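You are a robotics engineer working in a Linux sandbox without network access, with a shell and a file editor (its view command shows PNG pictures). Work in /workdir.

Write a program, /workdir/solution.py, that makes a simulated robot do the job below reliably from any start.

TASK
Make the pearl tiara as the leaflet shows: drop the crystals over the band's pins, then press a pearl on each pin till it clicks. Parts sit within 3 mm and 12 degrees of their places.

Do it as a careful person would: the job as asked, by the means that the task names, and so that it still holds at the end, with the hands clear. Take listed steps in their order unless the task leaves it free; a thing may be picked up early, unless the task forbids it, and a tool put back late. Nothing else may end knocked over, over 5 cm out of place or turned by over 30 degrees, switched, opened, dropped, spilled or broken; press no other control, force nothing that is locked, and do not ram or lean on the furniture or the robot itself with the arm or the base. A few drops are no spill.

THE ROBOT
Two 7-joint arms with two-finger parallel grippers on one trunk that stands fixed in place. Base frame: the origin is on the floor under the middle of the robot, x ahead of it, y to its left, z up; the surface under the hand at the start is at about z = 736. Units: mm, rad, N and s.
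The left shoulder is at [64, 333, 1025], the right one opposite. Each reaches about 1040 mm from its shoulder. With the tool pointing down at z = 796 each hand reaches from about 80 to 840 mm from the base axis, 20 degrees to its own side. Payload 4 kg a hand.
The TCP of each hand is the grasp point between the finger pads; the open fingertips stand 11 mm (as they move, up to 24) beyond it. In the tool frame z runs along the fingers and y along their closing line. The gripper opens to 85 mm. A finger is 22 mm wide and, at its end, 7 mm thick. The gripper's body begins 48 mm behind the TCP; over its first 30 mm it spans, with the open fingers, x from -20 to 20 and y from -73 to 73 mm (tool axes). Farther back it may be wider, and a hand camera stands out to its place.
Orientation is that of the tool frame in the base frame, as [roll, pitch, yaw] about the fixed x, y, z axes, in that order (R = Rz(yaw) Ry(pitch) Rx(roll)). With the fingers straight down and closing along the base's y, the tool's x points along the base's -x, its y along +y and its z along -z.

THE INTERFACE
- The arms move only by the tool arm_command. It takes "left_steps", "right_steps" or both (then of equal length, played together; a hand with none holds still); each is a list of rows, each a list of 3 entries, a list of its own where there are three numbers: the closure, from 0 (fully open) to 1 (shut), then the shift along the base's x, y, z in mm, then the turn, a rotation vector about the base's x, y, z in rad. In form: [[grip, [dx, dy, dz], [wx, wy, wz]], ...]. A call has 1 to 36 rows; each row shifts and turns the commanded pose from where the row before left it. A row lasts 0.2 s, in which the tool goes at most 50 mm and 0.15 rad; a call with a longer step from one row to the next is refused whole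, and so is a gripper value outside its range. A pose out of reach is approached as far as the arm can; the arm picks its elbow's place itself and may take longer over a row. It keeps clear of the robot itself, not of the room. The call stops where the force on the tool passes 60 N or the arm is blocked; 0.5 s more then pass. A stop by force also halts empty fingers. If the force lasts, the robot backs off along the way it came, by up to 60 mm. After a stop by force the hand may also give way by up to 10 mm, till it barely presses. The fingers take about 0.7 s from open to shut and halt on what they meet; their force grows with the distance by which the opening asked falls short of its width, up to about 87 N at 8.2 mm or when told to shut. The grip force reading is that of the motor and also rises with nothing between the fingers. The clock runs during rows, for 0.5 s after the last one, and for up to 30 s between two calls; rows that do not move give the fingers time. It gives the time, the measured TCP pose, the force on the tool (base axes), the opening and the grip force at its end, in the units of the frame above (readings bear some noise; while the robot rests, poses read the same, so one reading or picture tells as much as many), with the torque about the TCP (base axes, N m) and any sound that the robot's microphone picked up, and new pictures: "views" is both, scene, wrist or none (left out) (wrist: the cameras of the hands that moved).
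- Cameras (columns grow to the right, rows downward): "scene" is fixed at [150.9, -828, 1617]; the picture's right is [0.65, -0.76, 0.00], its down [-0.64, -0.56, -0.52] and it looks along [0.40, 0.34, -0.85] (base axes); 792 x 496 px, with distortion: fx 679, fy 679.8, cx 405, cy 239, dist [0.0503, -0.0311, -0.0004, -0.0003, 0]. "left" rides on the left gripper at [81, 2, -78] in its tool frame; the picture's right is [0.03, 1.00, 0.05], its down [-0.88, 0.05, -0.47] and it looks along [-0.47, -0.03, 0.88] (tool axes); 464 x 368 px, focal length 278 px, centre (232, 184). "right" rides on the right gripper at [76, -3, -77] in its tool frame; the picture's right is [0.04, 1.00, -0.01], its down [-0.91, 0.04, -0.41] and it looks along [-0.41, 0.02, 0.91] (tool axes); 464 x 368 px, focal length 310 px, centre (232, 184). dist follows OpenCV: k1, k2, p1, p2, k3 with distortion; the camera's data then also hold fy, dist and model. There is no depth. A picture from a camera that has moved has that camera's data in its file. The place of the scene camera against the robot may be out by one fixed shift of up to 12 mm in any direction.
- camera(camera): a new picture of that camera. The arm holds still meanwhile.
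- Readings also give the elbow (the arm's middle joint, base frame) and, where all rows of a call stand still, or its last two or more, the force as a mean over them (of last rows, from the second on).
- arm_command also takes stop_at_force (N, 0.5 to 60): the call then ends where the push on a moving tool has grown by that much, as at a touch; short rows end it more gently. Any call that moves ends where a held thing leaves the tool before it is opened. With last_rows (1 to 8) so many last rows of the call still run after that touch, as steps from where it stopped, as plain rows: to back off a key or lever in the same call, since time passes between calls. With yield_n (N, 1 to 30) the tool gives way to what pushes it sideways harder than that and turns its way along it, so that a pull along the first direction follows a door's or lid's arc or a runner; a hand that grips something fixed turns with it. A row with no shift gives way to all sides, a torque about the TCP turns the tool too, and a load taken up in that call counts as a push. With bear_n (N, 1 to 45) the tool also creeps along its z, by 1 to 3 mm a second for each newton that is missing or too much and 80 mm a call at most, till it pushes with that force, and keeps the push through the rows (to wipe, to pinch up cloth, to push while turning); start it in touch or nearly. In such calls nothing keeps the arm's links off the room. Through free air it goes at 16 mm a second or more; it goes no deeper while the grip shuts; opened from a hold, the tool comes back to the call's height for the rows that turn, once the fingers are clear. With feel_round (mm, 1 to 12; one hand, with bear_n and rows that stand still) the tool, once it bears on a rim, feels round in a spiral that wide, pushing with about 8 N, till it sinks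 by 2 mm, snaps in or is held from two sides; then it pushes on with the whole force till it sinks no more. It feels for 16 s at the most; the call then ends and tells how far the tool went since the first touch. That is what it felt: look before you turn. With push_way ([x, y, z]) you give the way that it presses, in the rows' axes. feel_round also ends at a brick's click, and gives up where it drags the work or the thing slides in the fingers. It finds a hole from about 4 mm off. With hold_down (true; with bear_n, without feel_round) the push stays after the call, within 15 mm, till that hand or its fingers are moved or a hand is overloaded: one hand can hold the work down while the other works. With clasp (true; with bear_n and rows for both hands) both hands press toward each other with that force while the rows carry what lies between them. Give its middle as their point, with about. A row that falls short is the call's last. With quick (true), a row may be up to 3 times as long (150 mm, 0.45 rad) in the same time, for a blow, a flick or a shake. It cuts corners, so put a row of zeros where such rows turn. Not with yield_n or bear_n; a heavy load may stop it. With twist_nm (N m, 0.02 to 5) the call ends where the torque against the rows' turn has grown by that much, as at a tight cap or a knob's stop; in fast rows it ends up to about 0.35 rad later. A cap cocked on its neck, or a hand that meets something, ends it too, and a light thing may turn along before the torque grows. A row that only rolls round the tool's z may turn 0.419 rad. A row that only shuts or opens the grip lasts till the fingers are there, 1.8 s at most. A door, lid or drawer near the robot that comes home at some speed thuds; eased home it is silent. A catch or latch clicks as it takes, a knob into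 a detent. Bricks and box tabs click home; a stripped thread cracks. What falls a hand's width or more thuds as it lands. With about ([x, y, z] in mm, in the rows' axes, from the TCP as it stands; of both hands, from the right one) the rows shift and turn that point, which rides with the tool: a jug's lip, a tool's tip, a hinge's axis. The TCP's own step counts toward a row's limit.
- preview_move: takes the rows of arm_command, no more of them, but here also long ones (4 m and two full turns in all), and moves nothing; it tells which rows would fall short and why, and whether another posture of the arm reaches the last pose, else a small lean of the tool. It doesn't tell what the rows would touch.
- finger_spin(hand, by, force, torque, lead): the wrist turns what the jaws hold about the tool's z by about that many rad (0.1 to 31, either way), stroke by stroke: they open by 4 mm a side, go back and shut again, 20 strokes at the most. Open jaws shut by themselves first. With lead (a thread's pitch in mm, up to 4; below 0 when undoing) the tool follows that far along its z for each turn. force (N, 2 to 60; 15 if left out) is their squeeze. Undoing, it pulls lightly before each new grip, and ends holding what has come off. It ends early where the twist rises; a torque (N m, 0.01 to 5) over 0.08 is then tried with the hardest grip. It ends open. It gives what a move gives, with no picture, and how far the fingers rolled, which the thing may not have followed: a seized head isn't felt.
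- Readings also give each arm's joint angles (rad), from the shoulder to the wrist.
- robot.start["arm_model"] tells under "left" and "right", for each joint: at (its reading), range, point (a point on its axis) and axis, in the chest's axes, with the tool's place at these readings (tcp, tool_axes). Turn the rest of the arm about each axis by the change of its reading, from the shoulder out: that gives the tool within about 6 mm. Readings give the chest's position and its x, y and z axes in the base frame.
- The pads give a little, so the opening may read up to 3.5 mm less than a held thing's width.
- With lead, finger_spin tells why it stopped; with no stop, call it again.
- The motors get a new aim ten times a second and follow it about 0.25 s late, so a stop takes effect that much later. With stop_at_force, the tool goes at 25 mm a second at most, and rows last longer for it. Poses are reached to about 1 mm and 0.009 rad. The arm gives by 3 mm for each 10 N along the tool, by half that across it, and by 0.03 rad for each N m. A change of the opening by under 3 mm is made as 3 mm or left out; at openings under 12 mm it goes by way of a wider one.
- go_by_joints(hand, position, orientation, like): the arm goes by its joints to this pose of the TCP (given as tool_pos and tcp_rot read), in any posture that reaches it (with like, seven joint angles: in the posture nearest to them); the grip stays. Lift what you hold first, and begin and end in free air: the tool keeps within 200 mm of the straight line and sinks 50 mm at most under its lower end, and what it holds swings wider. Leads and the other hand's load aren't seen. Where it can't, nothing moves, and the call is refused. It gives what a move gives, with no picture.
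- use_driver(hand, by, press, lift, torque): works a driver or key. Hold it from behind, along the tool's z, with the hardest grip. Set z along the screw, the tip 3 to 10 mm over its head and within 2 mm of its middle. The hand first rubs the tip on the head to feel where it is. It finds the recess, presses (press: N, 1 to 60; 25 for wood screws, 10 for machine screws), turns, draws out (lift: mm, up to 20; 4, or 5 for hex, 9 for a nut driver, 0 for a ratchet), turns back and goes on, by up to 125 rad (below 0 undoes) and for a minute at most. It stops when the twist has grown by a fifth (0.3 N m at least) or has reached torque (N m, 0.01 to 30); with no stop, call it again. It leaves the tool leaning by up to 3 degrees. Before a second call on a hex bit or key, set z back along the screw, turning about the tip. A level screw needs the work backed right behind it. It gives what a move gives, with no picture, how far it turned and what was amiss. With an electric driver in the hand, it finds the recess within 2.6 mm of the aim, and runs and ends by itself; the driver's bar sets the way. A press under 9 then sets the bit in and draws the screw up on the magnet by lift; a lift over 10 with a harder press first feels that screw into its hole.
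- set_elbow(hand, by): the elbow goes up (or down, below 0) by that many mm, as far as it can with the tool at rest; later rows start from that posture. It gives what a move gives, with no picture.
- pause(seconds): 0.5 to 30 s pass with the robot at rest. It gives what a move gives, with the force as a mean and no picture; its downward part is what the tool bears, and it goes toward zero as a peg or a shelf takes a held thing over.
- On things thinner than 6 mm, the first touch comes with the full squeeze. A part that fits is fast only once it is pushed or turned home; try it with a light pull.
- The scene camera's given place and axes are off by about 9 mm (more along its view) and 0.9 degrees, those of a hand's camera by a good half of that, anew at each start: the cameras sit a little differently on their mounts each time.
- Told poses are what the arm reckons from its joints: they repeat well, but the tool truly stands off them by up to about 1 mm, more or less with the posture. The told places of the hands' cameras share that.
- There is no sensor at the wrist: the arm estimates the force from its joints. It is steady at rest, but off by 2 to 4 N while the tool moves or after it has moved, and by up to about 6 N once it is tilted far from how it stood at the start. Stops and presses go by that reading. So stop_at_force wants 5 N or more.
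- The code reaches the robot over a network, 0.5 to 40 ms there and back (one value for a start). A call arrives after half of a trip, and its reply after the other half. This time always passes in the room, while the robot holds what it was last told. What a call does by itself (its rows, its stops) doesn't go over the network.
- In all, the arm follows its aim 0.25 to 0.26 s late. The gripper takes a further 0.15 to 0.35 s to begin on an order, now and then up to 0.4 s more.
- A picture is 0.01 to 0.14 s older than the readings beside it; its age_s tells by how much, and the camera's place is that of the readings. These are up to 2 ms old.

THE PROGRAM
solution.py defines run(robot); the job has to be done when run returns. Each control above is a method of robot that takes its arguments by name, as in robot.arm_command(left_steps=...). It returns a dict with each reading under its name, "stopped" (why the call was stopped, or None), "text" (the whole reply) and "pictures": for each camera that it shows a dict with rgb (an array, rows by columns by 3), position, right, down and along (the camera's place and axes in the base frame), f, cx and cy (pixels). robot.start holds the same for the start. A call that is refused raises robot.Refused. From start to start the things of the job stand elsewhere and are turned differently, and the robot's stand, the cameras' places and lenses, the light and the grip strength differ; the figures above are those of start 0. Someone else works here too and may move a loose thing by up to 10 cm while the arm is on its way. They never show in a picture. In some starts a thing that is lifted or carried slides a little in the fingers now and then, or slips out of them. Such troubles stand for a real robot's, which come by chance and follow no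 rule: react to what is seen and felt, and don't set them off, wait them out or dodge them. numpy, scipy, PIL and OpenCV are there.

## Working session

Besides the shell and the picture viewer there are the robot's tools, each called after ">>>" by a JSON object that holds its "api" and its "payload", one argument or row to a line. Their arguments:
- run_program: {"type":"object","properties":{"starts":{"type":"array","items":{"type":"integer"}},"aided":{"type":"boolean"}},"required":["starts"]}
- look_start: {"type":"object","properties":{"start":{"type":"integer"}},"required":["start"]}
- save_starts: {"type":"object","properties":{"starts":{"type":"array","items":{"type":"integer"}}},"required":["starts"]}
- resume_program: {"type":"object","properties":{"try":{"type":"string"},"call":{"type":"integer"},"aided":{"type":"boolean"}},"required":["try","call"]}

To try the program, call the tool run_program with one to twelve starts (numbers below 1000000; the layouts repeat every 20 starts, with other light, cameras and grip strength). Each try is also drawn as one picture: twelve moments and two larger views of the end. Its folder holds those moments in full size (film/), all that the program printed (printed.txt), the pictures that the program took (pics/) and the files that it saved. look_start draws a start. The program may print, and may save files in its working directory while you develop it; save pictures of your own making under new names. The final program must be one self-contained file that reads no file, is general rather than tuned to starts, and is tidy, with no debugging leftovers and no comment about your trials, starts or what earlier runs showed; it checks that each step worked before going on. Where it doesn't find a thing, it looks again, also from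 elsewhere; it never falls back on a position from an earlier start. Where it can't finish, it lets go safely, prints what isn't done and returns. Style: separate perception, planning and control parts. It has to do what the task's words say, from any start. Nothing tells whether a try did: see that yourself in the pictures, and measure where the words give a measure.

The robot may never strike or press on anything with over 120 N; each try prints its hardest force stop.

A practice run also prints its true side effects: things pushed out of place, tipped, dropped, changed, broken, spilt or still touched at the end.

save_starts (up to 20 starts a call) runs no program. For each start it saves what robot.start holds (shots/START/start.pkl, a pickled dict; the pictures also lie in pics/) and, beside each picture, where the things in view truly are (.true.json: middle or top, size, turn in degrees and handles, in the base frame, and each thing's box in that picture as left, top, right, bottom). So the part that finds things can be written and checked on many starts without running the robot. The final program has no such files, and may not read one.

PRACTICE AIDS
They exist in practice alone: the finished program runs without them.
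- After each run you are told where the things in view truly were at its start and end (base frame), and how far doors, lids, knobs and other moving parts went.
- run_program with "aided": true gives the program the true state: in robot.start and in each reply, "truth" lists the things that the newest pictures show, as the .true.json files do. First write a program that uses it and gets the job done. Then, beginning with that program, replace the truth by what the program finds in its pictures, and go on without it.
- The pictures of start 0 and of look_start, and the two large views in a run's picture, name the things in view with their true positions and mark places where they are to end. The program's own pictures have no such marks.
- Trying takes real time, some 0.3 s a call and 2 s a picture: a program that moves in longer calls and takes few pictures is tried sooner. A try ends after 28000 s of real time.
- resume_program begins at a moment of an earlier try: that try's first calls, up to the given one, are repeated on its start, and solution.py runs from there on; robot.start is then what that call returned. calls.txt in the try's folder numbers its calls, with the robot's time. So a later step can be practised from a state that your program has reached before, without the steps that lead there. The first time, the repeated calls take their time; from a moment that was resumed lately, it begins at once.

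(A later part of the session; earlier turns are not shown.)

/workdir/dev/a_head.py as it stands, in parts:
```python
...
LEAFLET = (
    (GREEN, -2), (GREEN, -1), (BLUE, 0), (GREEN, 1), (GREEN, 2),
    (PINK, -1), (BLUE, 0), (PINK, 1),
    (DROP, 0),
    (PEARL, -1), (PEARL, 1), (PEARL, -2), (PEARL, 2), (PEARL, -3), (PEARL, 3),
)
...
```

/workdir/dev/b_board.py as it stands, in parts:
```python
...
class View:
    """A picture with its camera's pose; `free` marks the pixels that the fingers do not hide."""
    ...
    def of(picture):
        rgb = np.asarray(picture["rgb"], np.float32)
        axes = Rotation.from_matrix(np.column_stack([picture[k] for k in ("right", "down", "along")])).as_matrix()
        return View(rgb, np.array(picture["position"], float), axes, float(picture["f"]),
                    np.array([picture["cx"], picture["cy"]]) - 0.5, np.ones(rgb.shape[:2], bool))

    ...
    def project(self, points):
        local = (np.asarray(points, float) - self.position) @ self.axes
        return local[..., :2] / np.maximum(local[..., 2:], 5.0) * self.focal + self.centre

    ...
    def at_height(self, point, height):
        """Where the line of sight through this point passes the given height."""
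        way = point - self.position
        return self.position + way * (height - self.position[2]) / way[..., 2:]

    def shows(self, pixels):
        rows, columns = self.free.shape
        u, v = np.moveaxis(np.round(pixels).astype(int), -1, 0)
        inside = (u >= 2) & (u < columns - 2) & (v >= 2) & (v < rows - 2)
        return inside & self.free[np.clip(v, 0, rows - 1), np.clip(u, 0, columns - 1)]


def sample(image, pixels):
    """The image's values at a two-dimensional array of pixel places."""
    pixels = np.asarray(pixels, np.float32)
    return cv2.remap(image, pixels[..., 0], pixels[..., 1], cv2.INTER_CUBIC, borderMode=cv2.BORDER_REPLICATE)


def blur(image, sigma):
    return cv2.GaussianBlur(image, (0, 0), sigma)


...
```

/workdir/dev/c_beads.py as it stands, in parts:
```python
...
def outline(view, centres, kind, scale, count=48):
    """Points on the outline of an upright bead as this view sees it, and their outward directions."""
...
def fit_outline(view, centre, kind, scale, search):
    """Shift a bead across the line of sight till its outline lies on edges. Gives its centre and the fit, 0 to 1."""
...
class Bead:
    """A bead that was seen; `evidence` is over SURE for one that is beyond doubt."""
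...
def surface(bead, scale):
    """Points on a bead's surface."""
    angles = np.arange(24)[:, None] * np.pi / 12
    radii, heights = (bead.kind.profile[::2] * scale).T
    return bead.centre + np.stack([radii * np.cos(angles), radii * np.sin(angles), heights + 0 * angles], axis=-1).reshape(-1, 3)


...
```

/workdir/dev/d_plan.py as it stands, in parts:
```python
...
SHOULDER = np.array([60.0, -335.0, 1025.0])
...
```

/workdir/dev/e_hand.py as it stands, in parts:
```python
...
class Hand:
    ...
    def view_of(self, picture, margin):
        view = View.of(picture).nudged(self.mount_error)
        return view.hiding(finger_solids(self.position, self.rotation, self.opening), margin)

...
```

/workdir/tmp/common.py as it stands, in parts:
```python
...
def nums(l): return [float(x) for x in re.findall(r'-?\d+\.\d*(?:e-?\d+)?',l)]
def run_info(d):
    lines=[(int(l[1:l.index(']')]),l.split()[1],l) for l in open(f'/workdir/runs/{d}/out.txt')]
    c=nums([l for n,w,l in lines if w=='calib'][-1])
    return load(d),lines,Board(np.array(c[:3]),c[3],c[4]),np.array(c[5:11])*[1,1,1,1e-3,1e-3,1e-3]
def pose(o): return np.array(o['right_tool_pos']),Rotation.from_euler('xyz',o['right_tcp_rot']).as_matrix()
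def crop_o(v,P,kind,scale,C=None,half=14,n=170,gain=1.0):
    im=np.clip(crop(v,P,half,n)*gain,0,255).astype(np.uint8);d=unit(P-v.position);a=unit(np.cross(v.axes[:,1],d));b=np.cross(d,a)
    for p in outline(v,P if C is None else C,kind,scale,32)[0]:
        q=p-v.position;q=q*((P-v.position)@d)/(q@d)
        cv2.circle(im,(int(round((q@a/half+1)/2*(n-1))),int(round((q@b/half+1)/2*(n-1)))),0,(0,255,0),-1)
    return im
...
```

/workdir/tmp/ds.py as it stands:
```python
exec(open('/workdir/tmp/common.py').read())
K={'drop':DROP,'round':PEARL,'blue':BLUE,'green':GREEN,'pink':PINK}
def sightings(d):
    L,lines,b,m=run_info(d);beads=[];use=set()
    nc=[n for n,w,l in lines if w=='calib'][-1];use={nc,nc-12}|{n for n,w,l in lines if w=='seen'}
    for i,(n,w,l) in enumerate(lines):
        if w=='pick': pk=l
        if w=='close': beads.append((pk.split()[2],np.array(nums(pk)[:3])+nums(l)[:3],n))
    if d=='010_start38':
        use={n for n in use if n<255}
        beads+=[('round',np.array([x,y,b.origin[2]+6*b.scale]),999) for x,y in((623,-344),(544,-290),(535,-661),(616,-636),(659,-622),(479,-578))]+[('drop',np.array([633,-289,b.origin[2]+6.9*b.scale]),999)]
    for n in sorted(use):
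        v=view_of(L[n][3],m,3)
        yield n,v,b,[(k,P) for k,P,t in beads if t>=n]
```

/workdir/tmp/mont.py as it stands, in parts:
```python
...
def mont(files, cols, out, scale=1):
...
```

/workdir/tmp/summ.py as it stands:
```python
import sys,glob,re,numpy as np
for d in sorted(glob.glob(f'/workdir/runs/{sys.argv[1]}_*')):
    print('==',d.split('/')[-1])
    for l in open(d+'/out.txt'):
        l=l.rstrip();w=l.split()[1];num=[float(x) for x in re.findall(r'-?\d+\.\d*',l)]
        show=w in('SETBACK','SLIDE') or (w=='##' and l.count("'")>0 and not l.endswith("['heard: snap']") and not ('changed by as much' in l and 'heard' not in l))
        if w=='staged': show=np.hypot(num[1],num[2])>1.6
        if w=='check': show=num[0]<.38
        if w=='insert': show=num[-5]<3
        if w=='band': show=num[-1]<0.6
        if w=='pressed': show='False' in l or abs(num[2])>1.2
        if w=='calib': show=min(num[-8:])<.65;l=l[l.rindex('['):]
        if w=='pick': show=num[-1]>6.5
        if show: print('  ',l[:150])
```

View /workdir/tmp/a.png

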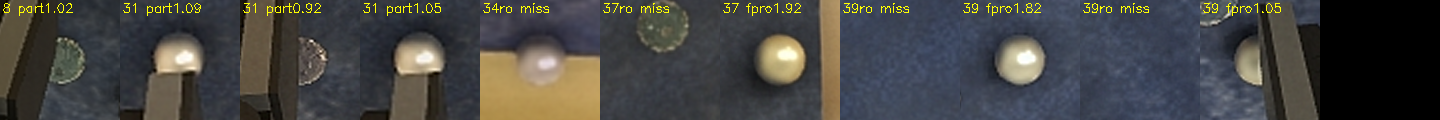

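>>> {"api": "run_program", "payload": {
  "starts": [38,140,241,342,443,544,645,746,847,948,1049,1150]
}}

```text
start 38: the program ran to its end; ended at 650 s after 523 calls; force stops 0; side effects: none; picture: runs/011_start38/film.png
truly, at the start (base frame, mm): green tiara crystal middle [513.0, -633.0, 756.0], turned -4.0 degrees; green tiara crystal middle [581.0, -585.0, 756.0], turned 104.0 degrees; pink tiara crystal middle [669.0, -578.0, 756.0], turned -13.0 degrees; large blue tiara crystal middle [497.0, -370.0, 758.0], turned -129.0 degrees; large blue tiara crystal middle [498.0, -279.0, 758.0], turned 84.0 degrees; green tiara crystal middle [588.0, -336.0, 756.0], turned -85.0 degrees; pink tiara crystal middle [532.0, -585.0, 756.0], turned 106.0 degrees; green tiara crystal middle [533.0, -330.0, 756.0], turned -4.0 degrees; round tiara pearl middle [623.0, -344.0, 758.0], turned 148.0 degrees; round tiara pearl middle [544.0, -290.0, 758.0], turned -174.0 degrees; round tiara pearl middle [535.0, -661.0, 758.0], turned -139.0 degrees; tiara drop pearl middle [633.0, -289.0, 762.0], turned -54.0 degrees; round tiara pearl middle [616.0, -636.0, 758.0], turned -88.0 degrees; round tiara pearl middle [659.0, -622.0, 758.0], turned -121.0 degrees; round tiara pearl middle [479.0, -578.0, 758.0], turned 3.0 degrees; tiara band middle [551.0, -467.0, 773.0], turned -90.0 degrees
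truly, at the end (base frame, mm): green tiara crystal middle [531.0, -416.0, 768.0], turned -36.0 degrees; green tiara crystal middle [513.0, -440.0, 768.0], turned 122.0 degrees; pink tiara crystal middle [513.0, -439.0, 778.0], turned 10.0 degrees; large blue tiara crystal middle [507.0, -467.0, 770.0], turned -81.0 degrees; large blue tiara crystal middle [507.0, -467.0, 783.0], turned 130.0 degrees; green tiara crystal middle [530.0, -517.0, 768.0], turned 13.0 degrees; pink tiara crystal middle [513.0, -494.0, 778.0], turned 175.0 degrees; green tiara crystal middle [513.0, -494.0, 768.0], turned 68.0 degrees; round tiara pearl middle [530.0, -517.0, 780.0], turned -117.0 degrees; round tiara pearl middle [555.0, -531.0, 770.0], turned 124.0 degrees; round tiara pearl middle [530.0, -416.0, 780.0], turned -140.0 degrees; tiara drop pearl middle [508.0, -467.0, 800.0], turned -7.0 degrees; round tiara pearl middle [514.0, -439.0, 790.0], turned -65.0 degrees; round tiara pearl middle [514.0, -494.0, 790.0], turned -51.0 degrees; round tiara pearl middle [555.0, -402.0, 770.0], turned -22.0 degrees; tiara band middle [551.0, -467.0, 773.0], turned -90.0 degrees
The tiara is finished.

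start 140: the program ran to its end; ended at 587 s after 475 calls; force stops 0; side effects: none; picture: runs/011_start140/film.png
truly, at the start (base frame, mm): green tiara crystal middle [565.0, -375.0, 752.0], turned -177.0 degrees; green tiara crystal middle [571.0, -620.0, 752.0], turned 111.0 degrees; pink tiara crystal middle [510.0, -682.0, 752.0], turned 65.0 degrees; large blue tiara crystal middle [483.0, -667.0, 753.0], turned 92.0 degrees; large blue tiara crystal middle [422.0, -677.0, 753.0], turned 33.0 degrees; green tiara crystal middle [481.0, -635.0, 752.0], turned -10.0 degrees; pink tiara crystal middle [519.0, -353.0, 752.0], turned -46.0 degrees; green tiara crystal middle [476.0, -324.0, 752.0], turned -145.0 degrees; round tiara pearl middle [493.0, -392.0, 753.0], turned -54.0 degrees; round tiara pearl middle [603.0, -414.0, 753.0], turned 174.0 degrees; round tiara pearl middle [622.0, -368.0, 753.0], turned -105.0 degrees; tiara drop pearl middle [478.0, -370.0, 757.0], turned 41.0 degrees; round tiara pearl middle [430.0, -595.0, 753.0], turned -140.0 degrees; round tiara pearl middle [555.0, -668.0, 753.0], turned 152.0 degrees; round tiara pearl middle [539.0, -629.0, 753.0], turned 134.0 degrees; tiara band middle [506.0, -510.0, 768.0], turned -99.0 degrees
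truly, at the end (base frame, mm): green tiara crystal middle [476.0, -478.0, 763.0], turned -164.0 degrees; pink tiara crystal middle [475.0, -477.0, 773.0], turned 77.0 degrees; large blue tiara crystal middle [466.0, -502.0, 777.0], turned 159.0 degrees; large blue tiara crystal middle [465.0, -502.0, 764.0], turned 70.0 degrees; green tiara crystal middle [495.0, -458.0, 763.0], turned -36.0 degrees; pink tiara crystal middle [466.0, -529.0, 773.0], turned 12.0 degrees; green tiara crystal middle [479.0, -553.0, 763.0], turned -59.0 degrees; round tiara pearl middle [467.0, -529.0, 784.0], turned 7.0 degrees; round tiara pearl middle [500.0, -570.0, 765.0], turned 109.0 degrees; round tiara pearl middle [520.0, -449.0, 765.0], turned -140.0 degrees; tiara drop pearl middle [466.0, -502.0, 794.0], turned 23.0 degrees; round tiara pearl middle [476.0, -477.0, 784.0], turned -126.0 degrees; round tiara pearl middle [495.0, -459.0, 774.0], turned 142.0 degrees; round tiara pearl middle [479.0, -553.0, 774.0], turned -141.0 degrees; tiara band middle [507.0, -509.0, 768.0], turned -100.0 degrees; blue project board middle [530.0, -514.0, 745.0], turned -99.0 degrees
The tiara is finished.

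start 241: the program ran to its end; ended at 576 s after 464 calls; force stops 0; side effects: none; picture: runs/011_start241/film.png
truly, at the start (base frame, mm): green tiara crystal middle [559.0, -336.0, 752.0], turned -30.0 degrees; green tiara crystal middle [699.0, -293.0, 752.0], turned -108.0 degrees; pink tiara crystal middle [734.0, -574.0, 752.0], turned 23.0 degrees; large blue tiara crystal middle [665.0, -606.0, 753.0], turned -44.0 degrees; large blue tiara crystal middle [634.0, -362.0, 753.0], turned 172.0 degrees; green tiara crystal middle [623.0, -648.0, 752.0], turned 15.0 degrees; pink tiara crystal middle [727.0, -339.0, 752.0], turned -169.0 degrees; green tiara crystal middle [730.0, -623.0, 752.0], turned 138.0 degrees; round tiara pearl middle [671.0, -365.0, 753.0], turned 60.0 degrees; round tiara pearl middle [637.0, -303.0, 753.0], turned -96.0 degrees; round tiara pearl middle [606.0, -623.0, 753.0], turned 17.0 degrees; tiara drop pearl middle [596.0, -354.0, 757.0], turned 54.0 degrees; round tiara pearl middle [695.0, -581.0, 753.0], turned 141.0 degrees; round tiara pearl middle [652.0, -641.0, 753.0], turned 31.0 degrees; round tiara pearl middle [772.0, -624.0, 753.0], turned 37.0 degrees; green leaf stone middle [512.0, -104.0, 752.0], turned -50.0 degrees
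truly, at the end (base frame, mm): green tiara crystal middle [637.0, -531.0, 763.0], turned -170.0 degrees; pink tiara crystal middle [608.0, -459.0, 773.0], turned 57.0 degrees; large blue tiara crystal middle [607.0, -487.0, 765.0], turned 14.0 degrees; large blue tiara crystal middle [607.0, -486.0, 777.0], turned -134.0 degrees; pink tiara crystal middle [617.0, -512.0, 773.0], turned -88.0 degrees; green tiara crystal middle [620.0, -434.0, 763.0], turned -174.0 degrees; round tiara pearl middle [664.0, -541.0, 765.0], turned 9.0 degrees; round tiara pearl middle [621.0, -434.0, 775.0], turned -88.0 degrees; round tiara pearl middle [618.0, -513.0, 785.0], turned 98.0 degrees; tiara drop pearl middle [607.0, -487.0, 795.0], turned 111.0 degrees; round tiara pearl middle [638.0, -532.0, 775.0], turned 76.0 degrees; round tiara pearl middle [608.0, -459.0, 785.0], turned 65.0 degrees; round tiara pearl middle [642.0, -417.0, 765.0], turned 57.0 degrees; tiara band middle [650.0, -479.0, 768.0], turned -80.0 degrees; blue project board middle [673.0, -475.0, 745.0], turned -81.0 degrees; green leaf stone middle [512.0, -104.0, 752.0], turned -50.0 degrees
The tiara is finished.

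start 342: the program ran to its end; ended at 564 s after 457 calls; force stops 0; side effects: none; picture: runs/011_start342/film.png
truly, at the start (base frame, mm): green tiara crystal middle [703.0, -301.0, 756.0], turned 26.0 degrees; green tiara crystal middle [649.0, -263.0, 756.0], turned 58.0 degrees; pink tiara crystal middle [601.0, -323.0, 756.0], turned -7.0 degrees; large blue tiara crystal middle [711.0, -593.0, 758.0], turned -90.0 degrees; large blue tiara crystal middle [706.0, -527.0, 758.0], turned -132.0 degrees; green tiara crystal middle [659.0, -545.0, 756.0], turned -91.0 degrees; pink tiara crystal middle [778.0, -534.0, 756.0], turned -34.0 degrees; green tiara crystal middle [636.0, -633.0, 756.0], turned 129.0 degrees; round tiara pearl middle [626.0, -340.0, 758.0], turned 144.0 degrees; round tiara pearl middle [608.0, -297.0, 758.0], turned 152.0 degrees; round tiara pearl middle [536.0, -303.0, 758.0], turned 130.0 degrees; tiara drop pearl middle [568.0, -350.0, 762.0], turned 163.0 degrees; round tiara pearl middle [758.0, -592.0, 758.0], turned -18.0 degrees; round tiara pearl middle [671.0, -626.0, 758.0], turned -167.0 degrees; round tiara pearl middle [619.0, -594.0, 758.0], turned 47.0 degrees; tiara band middle [642.0, -453.0, 773.0], turned -73.0 degrees
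truly, at the end (base frame, mm): green tiara crystal middle [607.0, -414.0, 768.0], turned 45.0 degrees; green tiara crystal middle [599.0, -440.0, 768.0], turned 98.0 degrees; pink tiara crystal middle [615.0, -489.0, 777.0], turned 24.0 degrees; large blue tiara crystal middle [601.0, -466.0, 769.0], turned -23.0 degrees; large blue tiara crystal middle [601.0, -467.0, 781.0], turned -111.0 degrees; pink tiara crystal middle [599.0, -440.0, 777.0], turned 36.0 degrees; green tiara crystal middle [636.0, -505.0, 768.0], turned 64.0 degrees; round tiara pearl middle [599.0, -440.0, 788.0], turned -175.0 degrees; round tiara pearl middle [663.0, -510.0, 769.0], turned 109.0 degrees; round tiara pearl middle [615.0, -489.0, 788.0], turned -142.0 degrees; tiara drop pearl middle [602.0, -467.0, 798.0], turned -133.0 degrees; round tiara pearl middle [624.0, -395.0, 769.0], turned 16.0 degrees; round tiara pearl middle [607.0, -415.0, 779.0], turned -150.0 degrees; round tiara pearl middle [637.0, -505.0, 779.0], turned -16.0 degrees; tiara band middle [641.0, -453.0, 773.0], turned -71.0 degrees; blue project board middle [663.0, -446.0, 750.0], turned -73.0 degrees
The tiara is finished.

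start 443: the program ran to its end; ended at 610 s after 502 calls; force stops 0; side effects: none; picture: runs/011_start443/film.png
truly, at the start (base frame, mm): green tiara crystal middle [664.0, -530.0, 754.0], turned 20.0 degrees; green tiara crystal middle [771.0, -562.0, 754.0], turned 121.0 degrees; pink tiara crystal middle [680.0, -573.0, 754.0], turned -36.0 degrees; large blue tiara crystal middle [705.0, -297.0, 755.0], turned -42.0 degrees; large blue tiara crystal middle [764.0, -600.0, 755.0], turned 136.0 degrees; green tiara crystal middle [645.0, -254.0, 754.0], turned -56.0 degrees; pink tiara crystal middle [786.0, -314.0, 754.0], turned 81.0 degrees; green tiara crystal middle [758.0, -260.0, 754.0], turned 128.0 degrees; round tiara pearl middle [733.0, -315.0, 755.0], turned -45.0 degrees; round tiara pearl middle [668.0, -266.0, 755.0], turned -137.0 degrees; round tiara pearl middle [729.0, -511.0, 755.0], turned -171.0 degrees; tiara drop pearl middle [654.0, -299.0, 759.0], turned 10.0 degrees; round tiara pearl middle [650.0, -587.0, 755.0], turned -43.0 degrees; round tiara pearl middle [633.0, -552.0, 755.0], turned 71.0 degrees; round tiara pearl middle [705.0, -567.0, 755.0], turned -86.0 degrees; green leaf stone middle [493.0, 83.0, 755.0], turned -77.0 degrees
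truly, at the end (base frame, mm): green tiara crystal middle [654.0, -448.0, 765.0], turned 58.0 degrees; green tiara crystal middle [671.0, -374.0, 765.0], turned 168.0 degrees; pink tiara crystal middle [654.0, -448.0, 775.0], turned 34.0 degrees; large blue tiara crystal middle [649.0, -422.0, 767.0], turned 39.0 degrees; large blue tiara crystal middle [649.0, -422.0, 779.0], turned -152.0 degrees; green tiara crystal middle [655.0, -395.0, 765.0], turned 16.0 degrees; pink tiara crystal middle [655.0, -396.0, 775.0], turned 100.0 degrees; green tiara crystal middle [671.0, -469.0, 765.0], turned -140.0 degrees; round tiara pearl middle [670.0, -374.0, 776.0], turned -46.0 degrees; round tiara pearl middle [694.0, -483.0, 767.0], turned 162.0 degrees; round tiara pearl middle [694.0, -361.0, 767.0], turned 134.0 degrees; tiara drop pearl middle [649.0, -422.0, 796.0], turned 56.0 degrees; round tiara pearl middle [655.0, -448.0, 786.0], turned 29.0 degrees; round tiara pearl middle [655.0, -396.0, 786.0], turned 94.0 degrees; round tiara pearl middle [670.0, -470.0, 776.0], turned 9.0 degrees; tiara band middle [691.0, -422.0, 770.0], turned -90.0 degrees
The tiara is finished.

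start 544: the program ran to its end; ended at 644 s after 505 calls; force stops 0; side effects: none; picture: runs/011_start544/film.png
truly, at the start (base frame, mm): green tiara crystal middle [583.0, -399.0, 756.0], turned -102.0 degrees; green tiara crystal middle [573.0, -666.0, 756.0], turned 92.0 degrees; pink tiara crystal middle [608.0, -680.0, 756.0], turned -128.0 degrees; large blue tiara crystal middle [530.0, -346.0, 757.0], turned -51.0 degrees; large blue tiara crystal middle [556.0, -619.0, 757.0], turned -88.0 degrees; green tiara crystal middle [502.0, -342.0, 756.0], turned -50.0 degrees; pink tiara crystal middle [666.0, -602.0, 756.0], turned 5.0 degrees; green tiara crystal middle [638.0, -660.0, 756.0], turned -169.0 degrees; round tiara pearl middle [630.0, -372.0, 757.0], turned 15.0 degrees; round tiara pearl middle [719.0, -583.0, 757.0], turned 135.0 degrees; round tiara pearl middle [604.0, -636.0, 757.0], turned -19.0 degrees; tiara drop pearl middle [519.0, -437.0, 761.0], turned -155.0 degrees; round tiara pearl middle [628.0, -343.0, 757.0], turned -1.0 degrees; round tiara pearl middle [714.0, -623.0, 757.0], turned -158.0 degrees; round tiara pearl middle [566.0, -375.0, 757.0], turned -171.0 degrees; green leaf stone middle [406.0, -27.0, 758.0], turned -51.0 degrees
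truly, at the end (base frame, mm): green tiara crystal middle [558.0, -468.0, 767.0], turned -136.0 degrees; green tiara crystal middle [581.0, -559.0, 767.0], turned 30.0 degrees; pink tiara crystal middle [561.0, -541.0, 776.0], turned -42.0 degrees; large blue tiara crystal middle [550.0, -518.0, 781.0], turned 10.0 degrees; large blue tiara crystal middle [550.0, -518.0, 769.0], turned -27.0 degrees; green tiara crystal middle [549.0, -492.0, 767.0], turned 5.0 degrees; pink tiara crystal middle [549.0, -492.0, 776.0], turned 44.0 degrees; green tiara crystal middle [561.0, -542.0, 767.0], turned -86.0 degrees; round tiara pearl middle [558.0, -468.0, 778.0], turned 29.0 degrees; round tiara pearl middle [577.0, -450.0, 769.0], turned 125.0 degrees; round tiara pearl middle [549.0, -492.0, 787.0], turned 20.0 degrees; tiara drop pearl middle [550.0, -518.0, 797.0], turned -90.0 degrees; round tiara pearl middle [582.0, -559.0, 778.0], turned -75.0 degrees; round tiara pearl middle [607.0, -566.0, 769.0], turned 155.0 degrees; round tiara pearl middle [561.0, -542.0, 787.0], turned -86.0 degrees; tiara band middle [589.0, -508.0, 772.0], turned -76.0 degrees
The tiara is finished.

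start 645: the program ran to its end; ended at 602 s after 475 calls; force stops 0; side effects: none; picture: runs/011_start645/film.png
truly, at the start (base frame, mm): green tiara crystal middle [662.0, -604.0, 763.0], turned 33.0 degrees; green tiara crystal middle [515.0, -323.0, 763.0], turned -15.0 degrees; pink tiara crystal middle [691.0, -658.0, 763.0], turned 101.0 degrees; large blue tiara crystal middle [648.0, -333.0, 765.0], turned 42.0 degrees; large blue tiara crystal middle [542.0, -622.0, 765.0], turned -164.0 degrees; green tiara crystal middle [664.0, -355.0, 763.0], turned 56.0 degrees; pink tiara crystal middle [625.0, -376.0, 763.0], turned -24.0 degrees; green tiara crystal middle [662.0, -638.0, 763.0], turned -158.0 degrees; round tiara pearl middle [580.0, -689.0, 765.0], turned -47.0 degrees; round tiara pearl middle [549.0, -335.0, 765.0], turned -102.0 degrees; round tiara pearl middle [554.0, -408.0, 765.0], turned -98.0 degrees; tiara drop pearl middle [518.0, -410.0, 769.0], turned 83.0 degrees; round tiara pearl middle [556.0, -664.0, 765.0], turned -30.0 degrees; round tiara pearl middle [590.0, -637.0, 765.0], turned -159.0 degrees; round tiara pearl middle [695.0, -619.0, 765.0], turned -175.0 degrees; tiara band middle [585.0, -503.0, 780.0], turned -82.0 degrees
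truly, at the end (base frame, mm): green tiara crystal middle [554.0, -535.0, 775.0], turned 90.0 degrees; green tiara crystal middle [572.0, -555.0, 775.0], turned 91.0 degrees; pink tiara crystal middle [553.0, -535.0, 785.0], turned 178.0 degrees; large blue tiara crystal middle [544.0, -509.0, 789.0], turned 97.0 degrees; large blue tiara crystal middle [544.0, -510.0, 777.0], turned -111.0 degrees; green tiara crystal middle [559.0, -458.0, 775.0], turned -3.0 degrees; pink tiara crystal middle [546.0, -481.0, 785.0], turned 7.0 degrees; green tiara crystal middle [546.0, -482.0, 775.0], turned -103.0 degrees; round tiara pearl middle [581.0, -441.0, 777.0], turned -65.0 degrees; round tiara pearl middle [546.0, -482.0, 796.0], turned -71.0 degrees; round tiara pearl middle [559.0, -457.0, 786.0], turned -91.0 degrees; tiara drop pearl middle [544.0, -509.0, 807.0], turned 139.0 degrees; round tiara pearl middle [598.0, -565.0, 777.0], turned -118.0 degrees; round tiara pearl middle [572.0, -555.0, 786.0], turned 135.0 degrees; round tiara pearl middle [553.0, -535.0, 796.0], turned -97.0 degrees; tiara band middle [586.0, -503.0, 780.0], turned -82.0 degrees
The tiara is finished.

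start 746: the program ran to its end; ended at 646 s after 523 calls; force stops 0; side effects: none; picture: runs/011_start746/film.png
truly, at the start (base frame, mm): green tiara crystal middle [536.0, -650.0, 751.0], turned 48.0 degrees; green tiara crystal middle [645.0, -400.0, 751.0], turned -35.0 degrees; pink tiara crystal middle [600.0, -699.0, 751.0], turned -67.0 degrees; large blue tiara crystal middle [611.0, -351.0, 753.0], turned 130.0 degrees; large blue tiara crystal middle [553.0, -331.0, 753.0], turned 57.0 degrees; green tiara crystal middle [435.0, -663.0, 751.0], turned -112.0 degrees; pink tiara crystal middle [509.0, -614.0, 751.0], turned -52.0 degrees; green tiara crystal middle [559.0, -677.0, 751.0], turned -14.0 degrees; round tiara pearl middle [595.0, -396.0, 752.0], turned 82.0 degrees; round tiara pearl middle [448.0, -609.0, 752.0], turned 110.0 degrees; round tiara pearl middle [468.0, -679.0, 752.0], turned 3.0 degrees; tiara drop pearl middle [473.0, -402.0, 757.0], turned 152.0 degrees; round tiara pearl middle [579.0, -650.0, 752.0], turned -29.0 degrees; round tiara pearl middle [514.0, -376.0, 752.0], turned 56.0 degrees; round tiara pearl middle [486.0, -325.0, 752.0], turned -48.0 degrees; brooch frame middle [525.0, -68.0, 760.0], turned -100.0 degrees
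truly, at the end (base frame, mm): green tiara crystal middle [485.0, -485.0, 763.0], turned 63.0 degrees; green tiara crystal middle [489.0, -562.0, 763.0], turned 52.0 degrees; pink tiara crystal middle [485.0, -485.0, 772.0], turned -52.0 degrees; large blue tiara crystal middle [475.0, -511.0, 764.0], turned 168.0 degrees; large blue tiara crystal middle [475.0, -510.0, 777.0], turned 94.0 degrees; green tiara crystal middle [504.0, -465.0, 763.0], turned -135.0 degrees; pink tiara crystal middle [477.0, -538.0, 772.0], turned 10.0 degrees; green tiara crystal middle [477.0, -538.0, 763.0], turned 48.0 degrees; round tiara pearl middle [485.0, -485.0, 784.0], turned 96.0 degrees; round tiara pearl middle [489.0, -563.0, 774.0], turned -164.0 degrees; round tiara pearl middle [504.0, -466.0, 774.0], turned -7.0 degrees; tiara drop pearl middle [475.0, -511.0, 794.0], turned -170.0 degrees; round tiara pearl middle [477.0, -538.0, 784.0], turned 33.0 degrees; round tiara pearl middle [510.0, -580.0, 764.0], turned -9.0 degrees; round tiara pearl middle [530.0, -456.0, 764.0], turned -82.0 degrees; tiara band middle [517.0, -517.0, 768.0], turned -99.0 degrees
The tiara is finished.

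start 847: the program ran to its end; ended at 586 s after 480 calls; force stops 0; side effects: none; picture: runs/011_start847/film.png
truly, at the start (base frame, mm): green tiara crystal middle [491.0, -344.0, 762.0], turned 70.0 degrees; green tiara crystal middle [549.0, -387.0, 762.0], turned -55.0 degrees; pink tiara crystal middle [525.0, -366.0, 762.0], turned 166.0 degrees; large blue tiara crystal middle [566.0, -618.0, 764.0], turned -175.0 degrees; large blue tiara crystal middle [521.0, -635.0, 764.0], turned -41.0 degrees; green tiara crystal middle [626.0, -339.0, 762.0], turned -144.0 degrees; pink tiara crystal middle [586.0, -663.0, 762.0], turned -158.0 degrees; green tiara crystal middle [580.0, -376.0, 762.0], turned -68.0 degrees; round tiara pearl middle [471.0, -687.0, 764.0], turned -175.0 degrees; round tiara pearl middle [498.0, -605.0, 764.0], turned -118.0 degrees; round tiara pearl middle [624.0, -388.0, 764.0], turned -167.0 degrees; tiara drop pearl middle [490.0, -395.0, 768.0], turned -90.0 degrees; round tiara pearl middle [600.0, -632.0, 764.0], turned 9.0 degrees; round tiara pearl middle [625.0, -676.0, 764.0], turned 96.0 degrees; round tiara pearl middle [527.0, -669.0, 764.0], turned 50.0 degrees; green leaf stone middle [489.0, 19.0, 763.0], turned -97.0 degrees
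truly, at the end (base frame, mm): green tiara crystal middle [518.0, -564.0, 774.0], turned 162.0 degrees; green tiara crystal middle [507.0, -489.0, 774.0], turned 6.0 degrees; pink tiara crystal middle [507.0, -489.0, 783.0], turned -173.0 degrees; large blue tiara crystal middle [500.0, -516.0, 775.0], turned -128.0 degrees; large blue tiara crystal middle [500.0, -516.0, 787.0], turned -27.0 degrees; green tiara crystal middle [524.0, -469.0, 774.0], turned -150.0 degrees; pink tiara crystal middle [504.0, -542.0, 783.0], turned -90.0 degrees; green tiara crystal middle [504.0, -542.0, 774.0], turned -2.0 degrees; round tiara pearl middle [507.0, -490.0, 794.0], turned -155.0 degrees; round tiara pearl middle [518.0, -564.0, 785.0], turned -27.0 degrees; round tiara pearl middle [540.0, -579.0, 775.0], turned 128.0 degrees; tiara drop pearl middle [500.0, -515.0, 804.0], turned -47.0 degrees; round tiara pearl middle [524.0, -469.0, 785.0], turned 4.0 degrees; round tiara pearl middle [548.0, -457.0, 775.0], turned 67.0 degrees; round tiara pearl middle [504.0, -542.0, 794.0], turned 118.0 degrees; tiara band middle [541.0, -518.0, 779.0], turned -94.0 degrees
The tiara is finished.

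start 948: the program ran to its end; ended at 589 s after 468 calls; force stops 0; side effects: none; picture: runs/011_start948/film.png
truly, at the start (base frame, mm): green tiara crystal middle [476.0, -629.0, 748.0], turned 59.0 degrees; green tiara crystal middle [557.0, -323.0, 748.0], turned -7.0 degrees; pink tiara crystal middle [586.0, -355.0, 748.0], turned 128.0 degrees; large blue tiara crystal middle [669.0, -349.0, 750.0], turned 178.0 degrees; large blue tiara crystal middle [616.0, -666.0, 750.0], turned 23.0 degrees; green tiara crystal middle [509.0, -610.0, 748.0], turned -139.0 degrees; pink tiara crystal middle [580.0, -659.0, 748.0], turned 157.0 degrees; green tiara crystal middle [501.0, -673.0, 748.0], turned -98.0 degrees; round tiara pearl middle [625.0, -386.0, 749.0], turned -155.0 degrees; round tiara pearl middle [592.0, -619.0, 749.0], turned -158.0 degrees; round tiara pearl middle [554.0, -625.0, 749.0], turned -73.0 degrees; tiara drop pearl middle [554.0, -358.0, 754.0], turned -69.0 degrees; round tiara pearl middle [593.0, -388.0, 749.0], turned -144.0 degrees; round tiara pearl middle [500.0, -585.0, 749.0], turned -5.0 degrees; round tiara pearl middle [689.0, -387.0, 749.0], turned 177.0 degrees; tiara band middle [555.0, -499.0, 764.0], turned -104.0 degrees
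truly, at the end (base frame, mm): green tiara crystal middle [525.0, -541.0, 759.0], turned 138.0 degrees; green tiara crystal middle [515.0, -517.0, 759.0], turned 49.0 degrees; pink tiara crystal middle [528.0, -466.0, 769.0], turned 134.0 degrees; large blue tiara crystal middle [516.0, -490.0, 761.0], turned -149.0 degrees; large blue tiara crystal middle [516.0, -490.0, 773.0], turned 56.0 degrees; green tiara crystal middle [548.0, -449.0, 759.0], turned 173.0 degrees; pink tiara crystal middle [515.0, -516.0, 769.0], turned -146.0 degrees; green tiara crystal middle [528.0, -466.0, 759.0], turned -89.0 degrees; round tiara pearl middle [573.0, -442.0, 761.0], turned 166.0 degrees; round tiara pearl middle [548.0, -449.0, 770.0], turned -173.0 degrees; round tiara pearl middle [525.0, -541.0, 770.0], turned 9.0 degrees; tiara drop pearl middle [516.0, -490.0, 789.0], turned -72.0 degrees; round tiara pearl middle [544.0, -559.0, 761.0], turned 150.0 degrees; round tiara pearl middle [528.0, -466.0, 780.0], turned 3.0 degrees; round tiara pearl middle [515.0, -516.0, 780.0], turned -128.0 degrees; tiara band middle [556.0, -500.0, 764.0], turned -104.0 degrees
The tiara is finished.

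start 1049: the program ran to its end; ended at 579 s after 471 calls; force stops 0; side effects: none; picture: runs/011_start1049/film.png
truly, at the start (base frame, mm): green tiara crystal middle [559.0, -640.0, 752.0], turned 26.0 degrees; green tiara crystal middle [490.0, -596.0, 752.0], turned 7.0 degrees; pink tiara crystal middle [683.0, -324.0, 752.0], turned 85.0 degrees; large blue tiara crystal middle [555.0, -343.0, 753.0], turned -88.0 degrees; large blue tiara crystal middle [583.0, -574.0, 753.0], turned -139.0 degrees; green tiara crystal middle [621.0, -612.0, 752.0], turned 28.0 degrees; pink tiara crystal middle [543.0, -579.0, 752.0], turned 24.0 degrees; green tiara crystal middle [629.0, -651.0, 752.0], turned 129.0 degrees; round tiara pearl middle [624.0, -382.0, 753.0], turned -167.0 degrees; round tiara pearl middle [575.0, -301.0, 753.0], turned 60.0 degrees; round tiara pearl middle [528.0, -291.0, 753.0], turned -47.0 degrees; tiara drop pearl middle [520.0, -350.0, 757.0], turned -136.0 degrees; round tiara pearl middle [675.0, -349.0, 753.0], turned -141.0 degrees; round tiara pearl middle [598.0, -622.0, 753.0], turned 84.0 degrees; round tiara pearl middle [512.0, -632.0, 753.0], turned -71.0 degrees; tiara band middle [570.0, -476.0, 768.0], turned -96.0 degrees
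truly, at the end (base frame, mm): green tiara crystal middle [546.0, -521.0, 763.0], turned 117.0 degrees; green tiara crystal middle [556.0, -427.0, 763.0], turned 1.0 degrees; pink tiara crystal middle [538.0, -446.0, 772.0], turned 97.0 degrees; large blue tiara crystal middle [530.0, -472.0, 764.0], turned -46.0 degrees; large blue tiara crystal middle [530.0, -472.0, 777.0], turned -97.0 degrees; green tiara crystal middle [538.0, -447.0, 763.0], turned 48.0 degrees; pink tiara crystal middle [533.0, -498.0, 772.0], turned 92.0 degrees; green tiara crystal middle [533.0, -499.0, 763.0], turned -168.0 degrees; round tiara pearl middle [580.0, -416.0, 764.0], turned 162.0 degrees; round tiara pearl middle [556.0, -427.0, 774.0], turned 53.0 degrees; round tiara pearl middle [568.0, -537.0, 764.0], turned -112.0 degrees; tiara drop pearl middle [530.0, -472.0, 793.0], turned -95.0 degrees; round tiara pearl middle [533.0, -499.0, 783.0], turned -76.0 degrees; round tiara pearl middle [546.0, -522.0, 774.0], turned 173.0 degrees; round tiara pearl middle [538.0, -447.0, 783.0], turned -54.0 degrees; tiara band middle [571.0, -476.0, 768.0], turned -96.0 degrees
The tiara is finished.

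start 1150: the program ran to its end; ended at 683 s after 521 calls; force stops 0; side effects: none; picture: runs/011_start1150/film.png
truly, at the start (base frame, mm): green tiara crystal middle [800.0, -538.0, 755.0], turned -165.0 degrees; green tiara crystal middle [729.0, -243.0, 755.0], turned 151.0 degrees; pink tiara crystal middle [771.0, -603.0, 755.0], turned 44.0 degrees; large blue tiara crystal middle [756.0, -283.0, 756.0], turned -85.0 degrees; large blue tiara crystal middle [721.0, -597.0, 756.0], turned 143.0 degrees; green tiara crystal middle [627.0, -578.0, 755.0], turned 102.0 degrees; pink tiara crystal middle [620.0, -277.0, 755.0], turned 71.0 degrees; green tiara crystal middle [647.0, -627.0, 755.0], turned -13.0 degrees; round tiara pearl middle [713.0, -292.0, 756.0], turned -129.0 degrees; round tiara pearl middle [678.0, -615.0, 756.0], turned 156.0 degrees; round tiara pearl middle [669.0, -257.0, 756.0], turned -111.0 degrees; tiara drop pearl middle [603.0, -338.0, 760.0], turned -157.0 degrees; round tiara pearl middle [725.0, -563.0, 756.0], turned 103.0 degrees; round tiara pearl middle [653.0, -336.0, 756.0], turned 169.0 degrees; round tiara pearl middle [678.0, -581.0, 756.0], turned 137.0 degrees; blue petal stone middle [434.0, -80.0, 755.0], turned -116.0 degrees
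truly, at the end (base frame, mm): green tiara crystal middle [647.0, -397.0, 766.0], turned -133.0 degrees; green tiara crystal middle [634.0, -421.0, 766.0], turned -179.0 degrees; pink tiara crystal middle [635.0, -421.0, 776.0], turned 121.0 degrees; large blue tiara crystal middle [632.0, -449.0, 768.0], turned -28.0 degrees; large blue tiara crystal middle [632.0, -449.0, 781.0], turned -162.0 degrees; green tiara crystal middle [642.0, -475.0, 766.0], turned -179.0 degrees; pink tiara crystal middle [642.0, -475.0, 776.0], turned 152.0 degrees; green tiara crystal middle [661.0, -495.0, 766.0], turned 91.0 degrees; round tiara pearl middle [669.0, -380.0, 768.0], turned -145.0 degrees; round tiara pearl middle [642.0, -475.0, 788.0], turned -125.0 degrees; round tiara pearl middle [647.0, -397.0, 778.0], turned -104.0 degrees; tiara drop pearl middle [632.0, -449.0, 798.0], turned -102.0 degrees; round tiara pearl middle [661.0, -495.0, 778.0], turned -154.0 degrees; round tiara pearl middle [687.0, -505.0, 768.0], turned 116.0 degrees; round tiara pearl middle [634.0, -422.0, 788.0], turned 167.0 degrees; tiara band middle [675.0, -443.0, 771.0], turned -82.0 degrees
The tiara is finished.
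```

```bash
cd /workdir && python3 tmp/summ.py 011 | head -70
```

```text
== 011_start1049
== 011_start1150
   [106] check 0.37 [ 631.58 -446.54  767.41]
   [107]    ## ['right hand out of reach, approached as far as the arm can: row 12 (row 12: joint 4 at its end (1 is at the sho']
   [145]    ## ['right hand out of reach, approached as far as the arm can: row 10 (row 10: joint 4 at its end (1 is at the sho']
   [157]    ## ['right hand out of reach, approached as far as the arm can: row 13 (row 13: joint 4 at its end (1 is at the sho']
   [220] check 0.34 [ 640.58 -473.23  775.85]
   [272] check 0.34 [ 634.26 -419.29  775.9 ]
== 011_start140
== 011_start241
== 011_start342
   [109] check 0.32 [ 601.32 -465.1   768.99]
   [137] check 0.37 [ 599.02 -438.29  767.77]
   [164] check 0.36 [ 607.26 -413.28  767.6 ]
   [228] staged 0.0 [-2.31  0.81  0.23] 0.29
   [228] SLIDE [-2.31  0.81  0.24]
   [245] check 0.28 [ 598.54 -438.52  776.96]
   [284] staged 0.0 [-1.51  0.77 -0.  ] 0.38
   [293] pressed 0.0 0.0 2.08 [-1.1  0.   2.8] True
== 011_start38
== 011_start443
   [232] staged 0.0 [-1.65 -0.57  0.09] 0.37
   [249] check 0.36 [ 653.89 -395.61  774.73]
== 011_start544
   [98] check 0.35 [ 549.57 -517.02  767.83]
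   [211] check 0.37 [ 549.7  -517.31  779.85]
   [240] check 0.35 [ 549.28 -491.41  776.05]
   [265] insert 0 (0, 0, 0) [ 0.52  0.62 -1.17] [ 1.11 -0.02  2.93] 6.45 [0.2 0.2 5.9] False
   [281] pressed 0.0 0.0 2.1 [-4.3  2.7 14.4] True
== 011_start645
== 011_start746
   [240] staged 0.0 [-1.17 -1.53  0.  ] 0.28
== 011_start847
== 011_start948
```

```bash
cd /workdir && sed -n '/^\[21[0-9]\] pick/,/^\[24[6-9]\] pick/p' runs/011_start342/out.txt | grep -v "\] seen" | cut -c1-140; grep -A4 "^\[106\] pick" runs/011_start1150/out.txt | grep -v "\] seen"| cut -c1-100; cat > tmp/t1.py <<'E'
exec(open('/workdir/tmp/ds.py').read())
ims=[]
for d,ns in (('011_start342',(109,228,245,284)),('011_start443',(232,)),('011_start746',(240,)),('011_start1150',(220,)),('011_start544',(98,240))):
    L,lines,b,m=run_info(d)
    for n,w,l in lines:
        if w=='pick': k=l.split()[2];P=np.array(nums(l)[:3])
        if w=='close': P=P+nums(l)[:3];nc=n
        if w=='gripped': pt=np.array(nums(l)[5:8]);ng=n
        if n in ns and w=='check': ims.append(crop_o(view_of(L[n][3],m,0),np.array(nums(l)[1:4]),K[k],b.scale))
        if n in ns and w=='staged':
            p,R=pose(L[n][3]);ims+=[crop_o(view_of(L[j][3],m,0),P,K[k],b.scale,gain=1.5) for j in(nc,ng)]+[crop_o(view_of(L[n][3],m,0),p+R@pt,K[k],b.scale)]
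    if d.endswith('1150'):
        print([x for x in L[107][3]['text'].split('\n') if 'reach' in x])
        for n in(107,108,145,157): p,R=pose(L[n][3]);print(p,np.linalg.norm(p-310*R[:,2]-SHOULDER))
mont(ims,9,'/workdir/tmp/a.png')
E
python3 tmp/t1.py
```

```text
[216] pick pink crystal [ 776.5  -534.23  756.19] yaw 13.0 lean 6.0 cost 2.9
[219] close [-0.08  0.25  0.  ] 1.47
[223] at [ 0.13  0.27 -0.14] [-0.2  0.5 -1.1]
[228] band [ 662.11 -446.91  751.46] 16.48 0.9
[228] staged 0.0 [-2.31  0.81  0.23] 0.29
[228] SLIDE [-2.31  0.81  0.24]
[241] insert 1 (0, 0, 0) [-0.3  -0.03 -0.99] [ 2.05 -0.33 14.05] 13.91 [ 1.1  0.8 -0.5] False
[245] check 0.28 [ 598.54 -438.52  776.96]
[247] check 0.45 [ 598.54 -438.52  776.96]
[247] pick drop pearl [ 567.23 -350.08  758.32] yaw 43.0 lean 0.0 cost 0.02
['right hand out of reach, approached as far as the arm can: row 12 (row 12: joint 4 at its end (1 is at the shoulder); short by 9.0 mm and 0.07 rad)']
[ 738.3 -576.5  860.7] 733.3363036244727
[ 738.3 -576.5  860.8] 733.3561769662128
[ 739.9 -576.2  860.1] 733.5008669130992
[ 736.8 -582.2  863.3] 733.9516350477784
```

View /workdir/tmp/a.png

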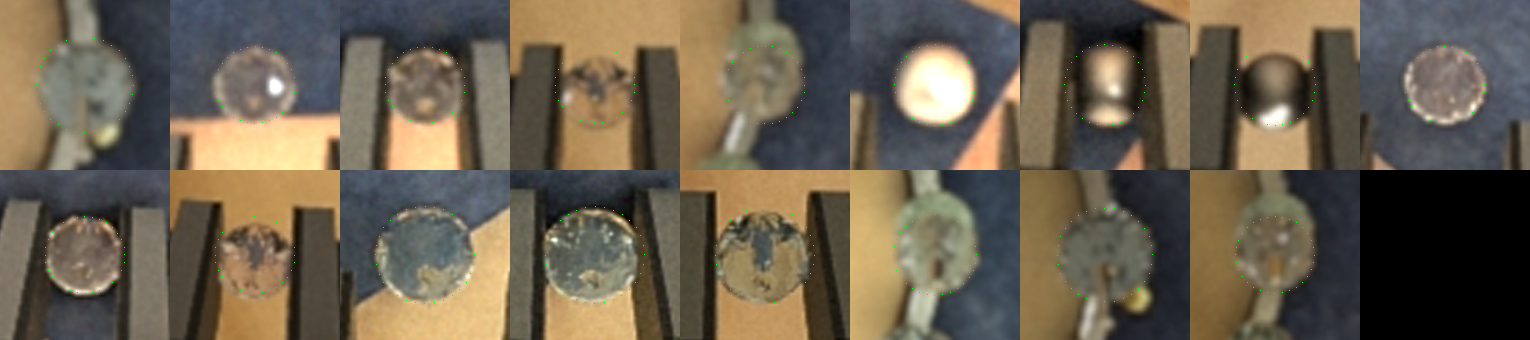

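```bash
cd /workdir && grep "^\[22[45]\] gripped\|^\[28[01]\] gripped\|^\[279\] at" runs/011_start342/out.txt; cat > tmp/t1.py <<'E'
exec(open('/workdir/tmp/ds.py').read())
L,lines,b,m=run_info('011_start342')
for n in (222,223,224,225,228,279,280,281,284):
    o=L[n][3];p,R=pose(o);pic=(o.get('pictures') or {}).get('right')
    print(n,p,o['right_tcp_rot'],o['right_force'],'' if pic is None else (R.T@(np.array(pic['position'])-p),View.of(pic).project(p+R@[0,0,20])))
D=[]
for d in sorted(os.listdir('/workdir/runs')):
    if d[:3]!='011': continue
    L,lines,b,m=run_info(d);U=[];M=[]
    for n,_,k,o in L:
        pic=(o.get('pictures') or {}).get('right')
        if pic: p,R=pose(o);U.append(View.of(pic).project(p+R@[0,0,20]))
    for n,w,l in lines:
        if w=='at': P=[pose(L[n+j][3]) for j in range(3)];R=P[0][1];M.append([(R.T@(P[j+1][0]-P[j][0]))[0] for j in (0,1)])
    print(d,np.std(U,0),np.abs(M).max(0),np.std(M,0))
E
python3 tmp/t1.py
```

```text
[225] gripped -0.22 45.0 [ 0.6  0.2 -1.1] [ 2.36  0.   21.49] seen [-0.44  0.86  0.05] 0.5
[279] at [0.13 0.09 0.2 ] [ 1.8 -0.1 -1.3]
[281] gripped -0.32 53.6 [ 1.8 -0.1 -1.3] [ 0.13  0.   19.57] seen [-0.09  1.4   0.  ] 0.48
222 [ 776.2 -534.2  779. ] [3.14, 0.108, -2.911] [0.6, 0.8, -0.4] 
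223 [ 776.4 -534.3  777.7] [3.14, 0.108, -2.911] [-0.2, 0.5, -1.1] 
224 [ 776.5 -534.2  777.8] [3.14, 0.108, -2.92] [0.6, 0.2, -1.1] 
225 [ 776.5 -534.2  777.7] [3.14, 0.108, -2.92] [0.5, 0.1, -1.1] (array([ 76.38,  -4.62, -79.5 ]), array([244.05, 226.24]))
228 [ 659.8 -501.1  838.6] [-3.14, 0.101, -1.695] [1.0, 0.9, -0.6] (array([ 76.01,  -4.32, -79.36]), array([243.54, 225.01]))
279 [ 535.6 -302.7  777. ] [3.14, -0.005, -2.388] [1.8, -0.1, -1.3] 
280 [ 535.6 -302.7  777. ] [3.14, -0.005, -2.388] [1.8, -0.1, -1.3] 
281 [ 535.6 -302.7  777. ] [3.14, -0.005, -2.388] [1.7, -0.1, -1.4] (array([ 76.24,  -4.41, -79.43]), array([243.38, 225.91]))
284 [ 695.6 -479.3  836.8] [-3.136, 0.0, -0.855] [2.0, 0.8, 0.1] (array([ 76.32,  -4.84, -79.37]), array([244.68, 225.23]))
011_start1049 [0.33 0.4 ] [0.37 0.07] [0.14 0.02]
011_start1150 [0.33 0.42] [0.79 0.07] [0.22 0.02]
011_start140 [0.33 0.3 ] [0.77 0.08] [0.21 0.03]
011_start241 [0.29 0.3 ] [0.23 0.  ] [0.08 0.  ]
011_start342 [0.33 0.44] [0.39 0.07] [0.15 0.03]
011_start38 [0.39 0.33] [0.8  0.07] [0.31 0.02]
011_start443 [0.31 0.47] [0.85 0.09] [0.27 0.03]
011_start544 [0.39 0.51] [0.16 0.08] [0.08 0.03]
011_start645 [0.36 0.36] [0.51 0.07] [0.18 0.04]
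011_start746 [0.39 0.47] [0.22 0.07] [0.1  0.04]
011_start847 [0.34 0.3 ] [1.   0.07] [0.26 0.02]
011_start948 [0.45 0.46] [0.92 0.07] [0.25 0.03]
```

```bash
cd /workdir && cat > tmp/t3.py <<'E'
exec(open('/workdir/tmp/ds.py').read())
rows=[];null=[];rng=np.random.default_rng(0)
def feats(V,seat,kind,scale):
    r=[fit_outline(v,seat,kind,scale,1.25)[1] for v in V]
    e,o=outline(V[1],seat,kind,scale);pts=seat+(e-seat)[:,None]*np.linspace(.4,.95,6)[:,None]
    A,B=[sample(blur(np.log(v.rgb+12),1.5),v.project(pts)) for v in V]
    df=np.percentile(np.linalg.norm(A-B,axis=-1),40);return r[1]-r[0],df,r[1]-r[0]+df
for d in sorted(os.listdir('/workdir/runs')):
    if d[:3]!='010': continue
    L,lines,b,m=run_info(d);seats=[(np.array(nums(l)[4:7]),LEAFLET[i]) for i,l in enumerate(l for n,w,l in lines if w=='check')];i=0
    for n,w,l in lines:
        if w=='pick': k=l.split()[2]
        if w=='gripped': pt=np.array(nums(l)[5:8])
        if w=='before': nb=n
        if w=='check':
            V=[view_of(L[j][3],m,0) for j in(nb,n)];p,R=pose(L[nb][3]);c=p+R@pt
            c2,f=fit_outline(V[0],c,K[k],b.scale,5.);f0=fit_outline(V[0],c,K[k],b.scale,.5)[1];f1=fit_outline(V[0],c+R[:,0]*rng.choice([-2.5,2.5]),K[k],b.scale,.5)[1]
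            rows.append((k,*feats(V,seats[i][0],K[k],b.scale),*(R.T@(V[0].at_height(c2,c[2])-c))[:2],f,f-f0,f-f1))
            for s,(kk,pin) in seats[i+1:]:
                if abs(pin-LEAFLET[i][1])==1 and all(v.shows(v.project(surface(Bead(kk,s,0),1.3))).all() for v in V): null.append(feats(V,s,kk,b.scale));break
            i+=1
for k in K:
    A=np.array([r[1:] for r in rows if r[0]==k]);print(k,A.min(0),A.max(0)[3:],A.std(0)[3:5],np.median(A[:,-1]).round(2))
null=np.array(null);print(len(null),np.median(null,0),null.max(0))
E
python3 tmp/t3.py
```

```text
drop [ 0.34  0.31  0.68 -0.33 -0.34  0.43  0.    0.02] [0.69 0.48 0.51 0.   0.24] [0.29 0.27] 0.16
round [ 0.38  0.25  0.64 -1.76 -0.83  0.4  -0.03 -0.03] [0.81 0.8  0.62 0.12 0.4 ] [0.43 0.38] 0.25
blue [ 0.22  0.17  0.44 -1.58 -0.9   0.44  0.    0.09] [0.95 0.78 0.58 0.09 0.3 ] [0.53 0.37] 0.22
green [ 0.24  0.16  0.42 -0.65 -0.76  0.44 -0.05 -0.02] [1.15 0.62 0.66 0.02 0.39] [0.4  0.32] 0.25
pink [ 0.22  0.13  0.38 -0.96 -0.6   0.36 -0.08  0.04] [0.83 0.81 0.62 0.01 0.34] [0.5  0.32] 0.26
102 [0.   0.09 0.09] [0.17 0.25 0.27]
```

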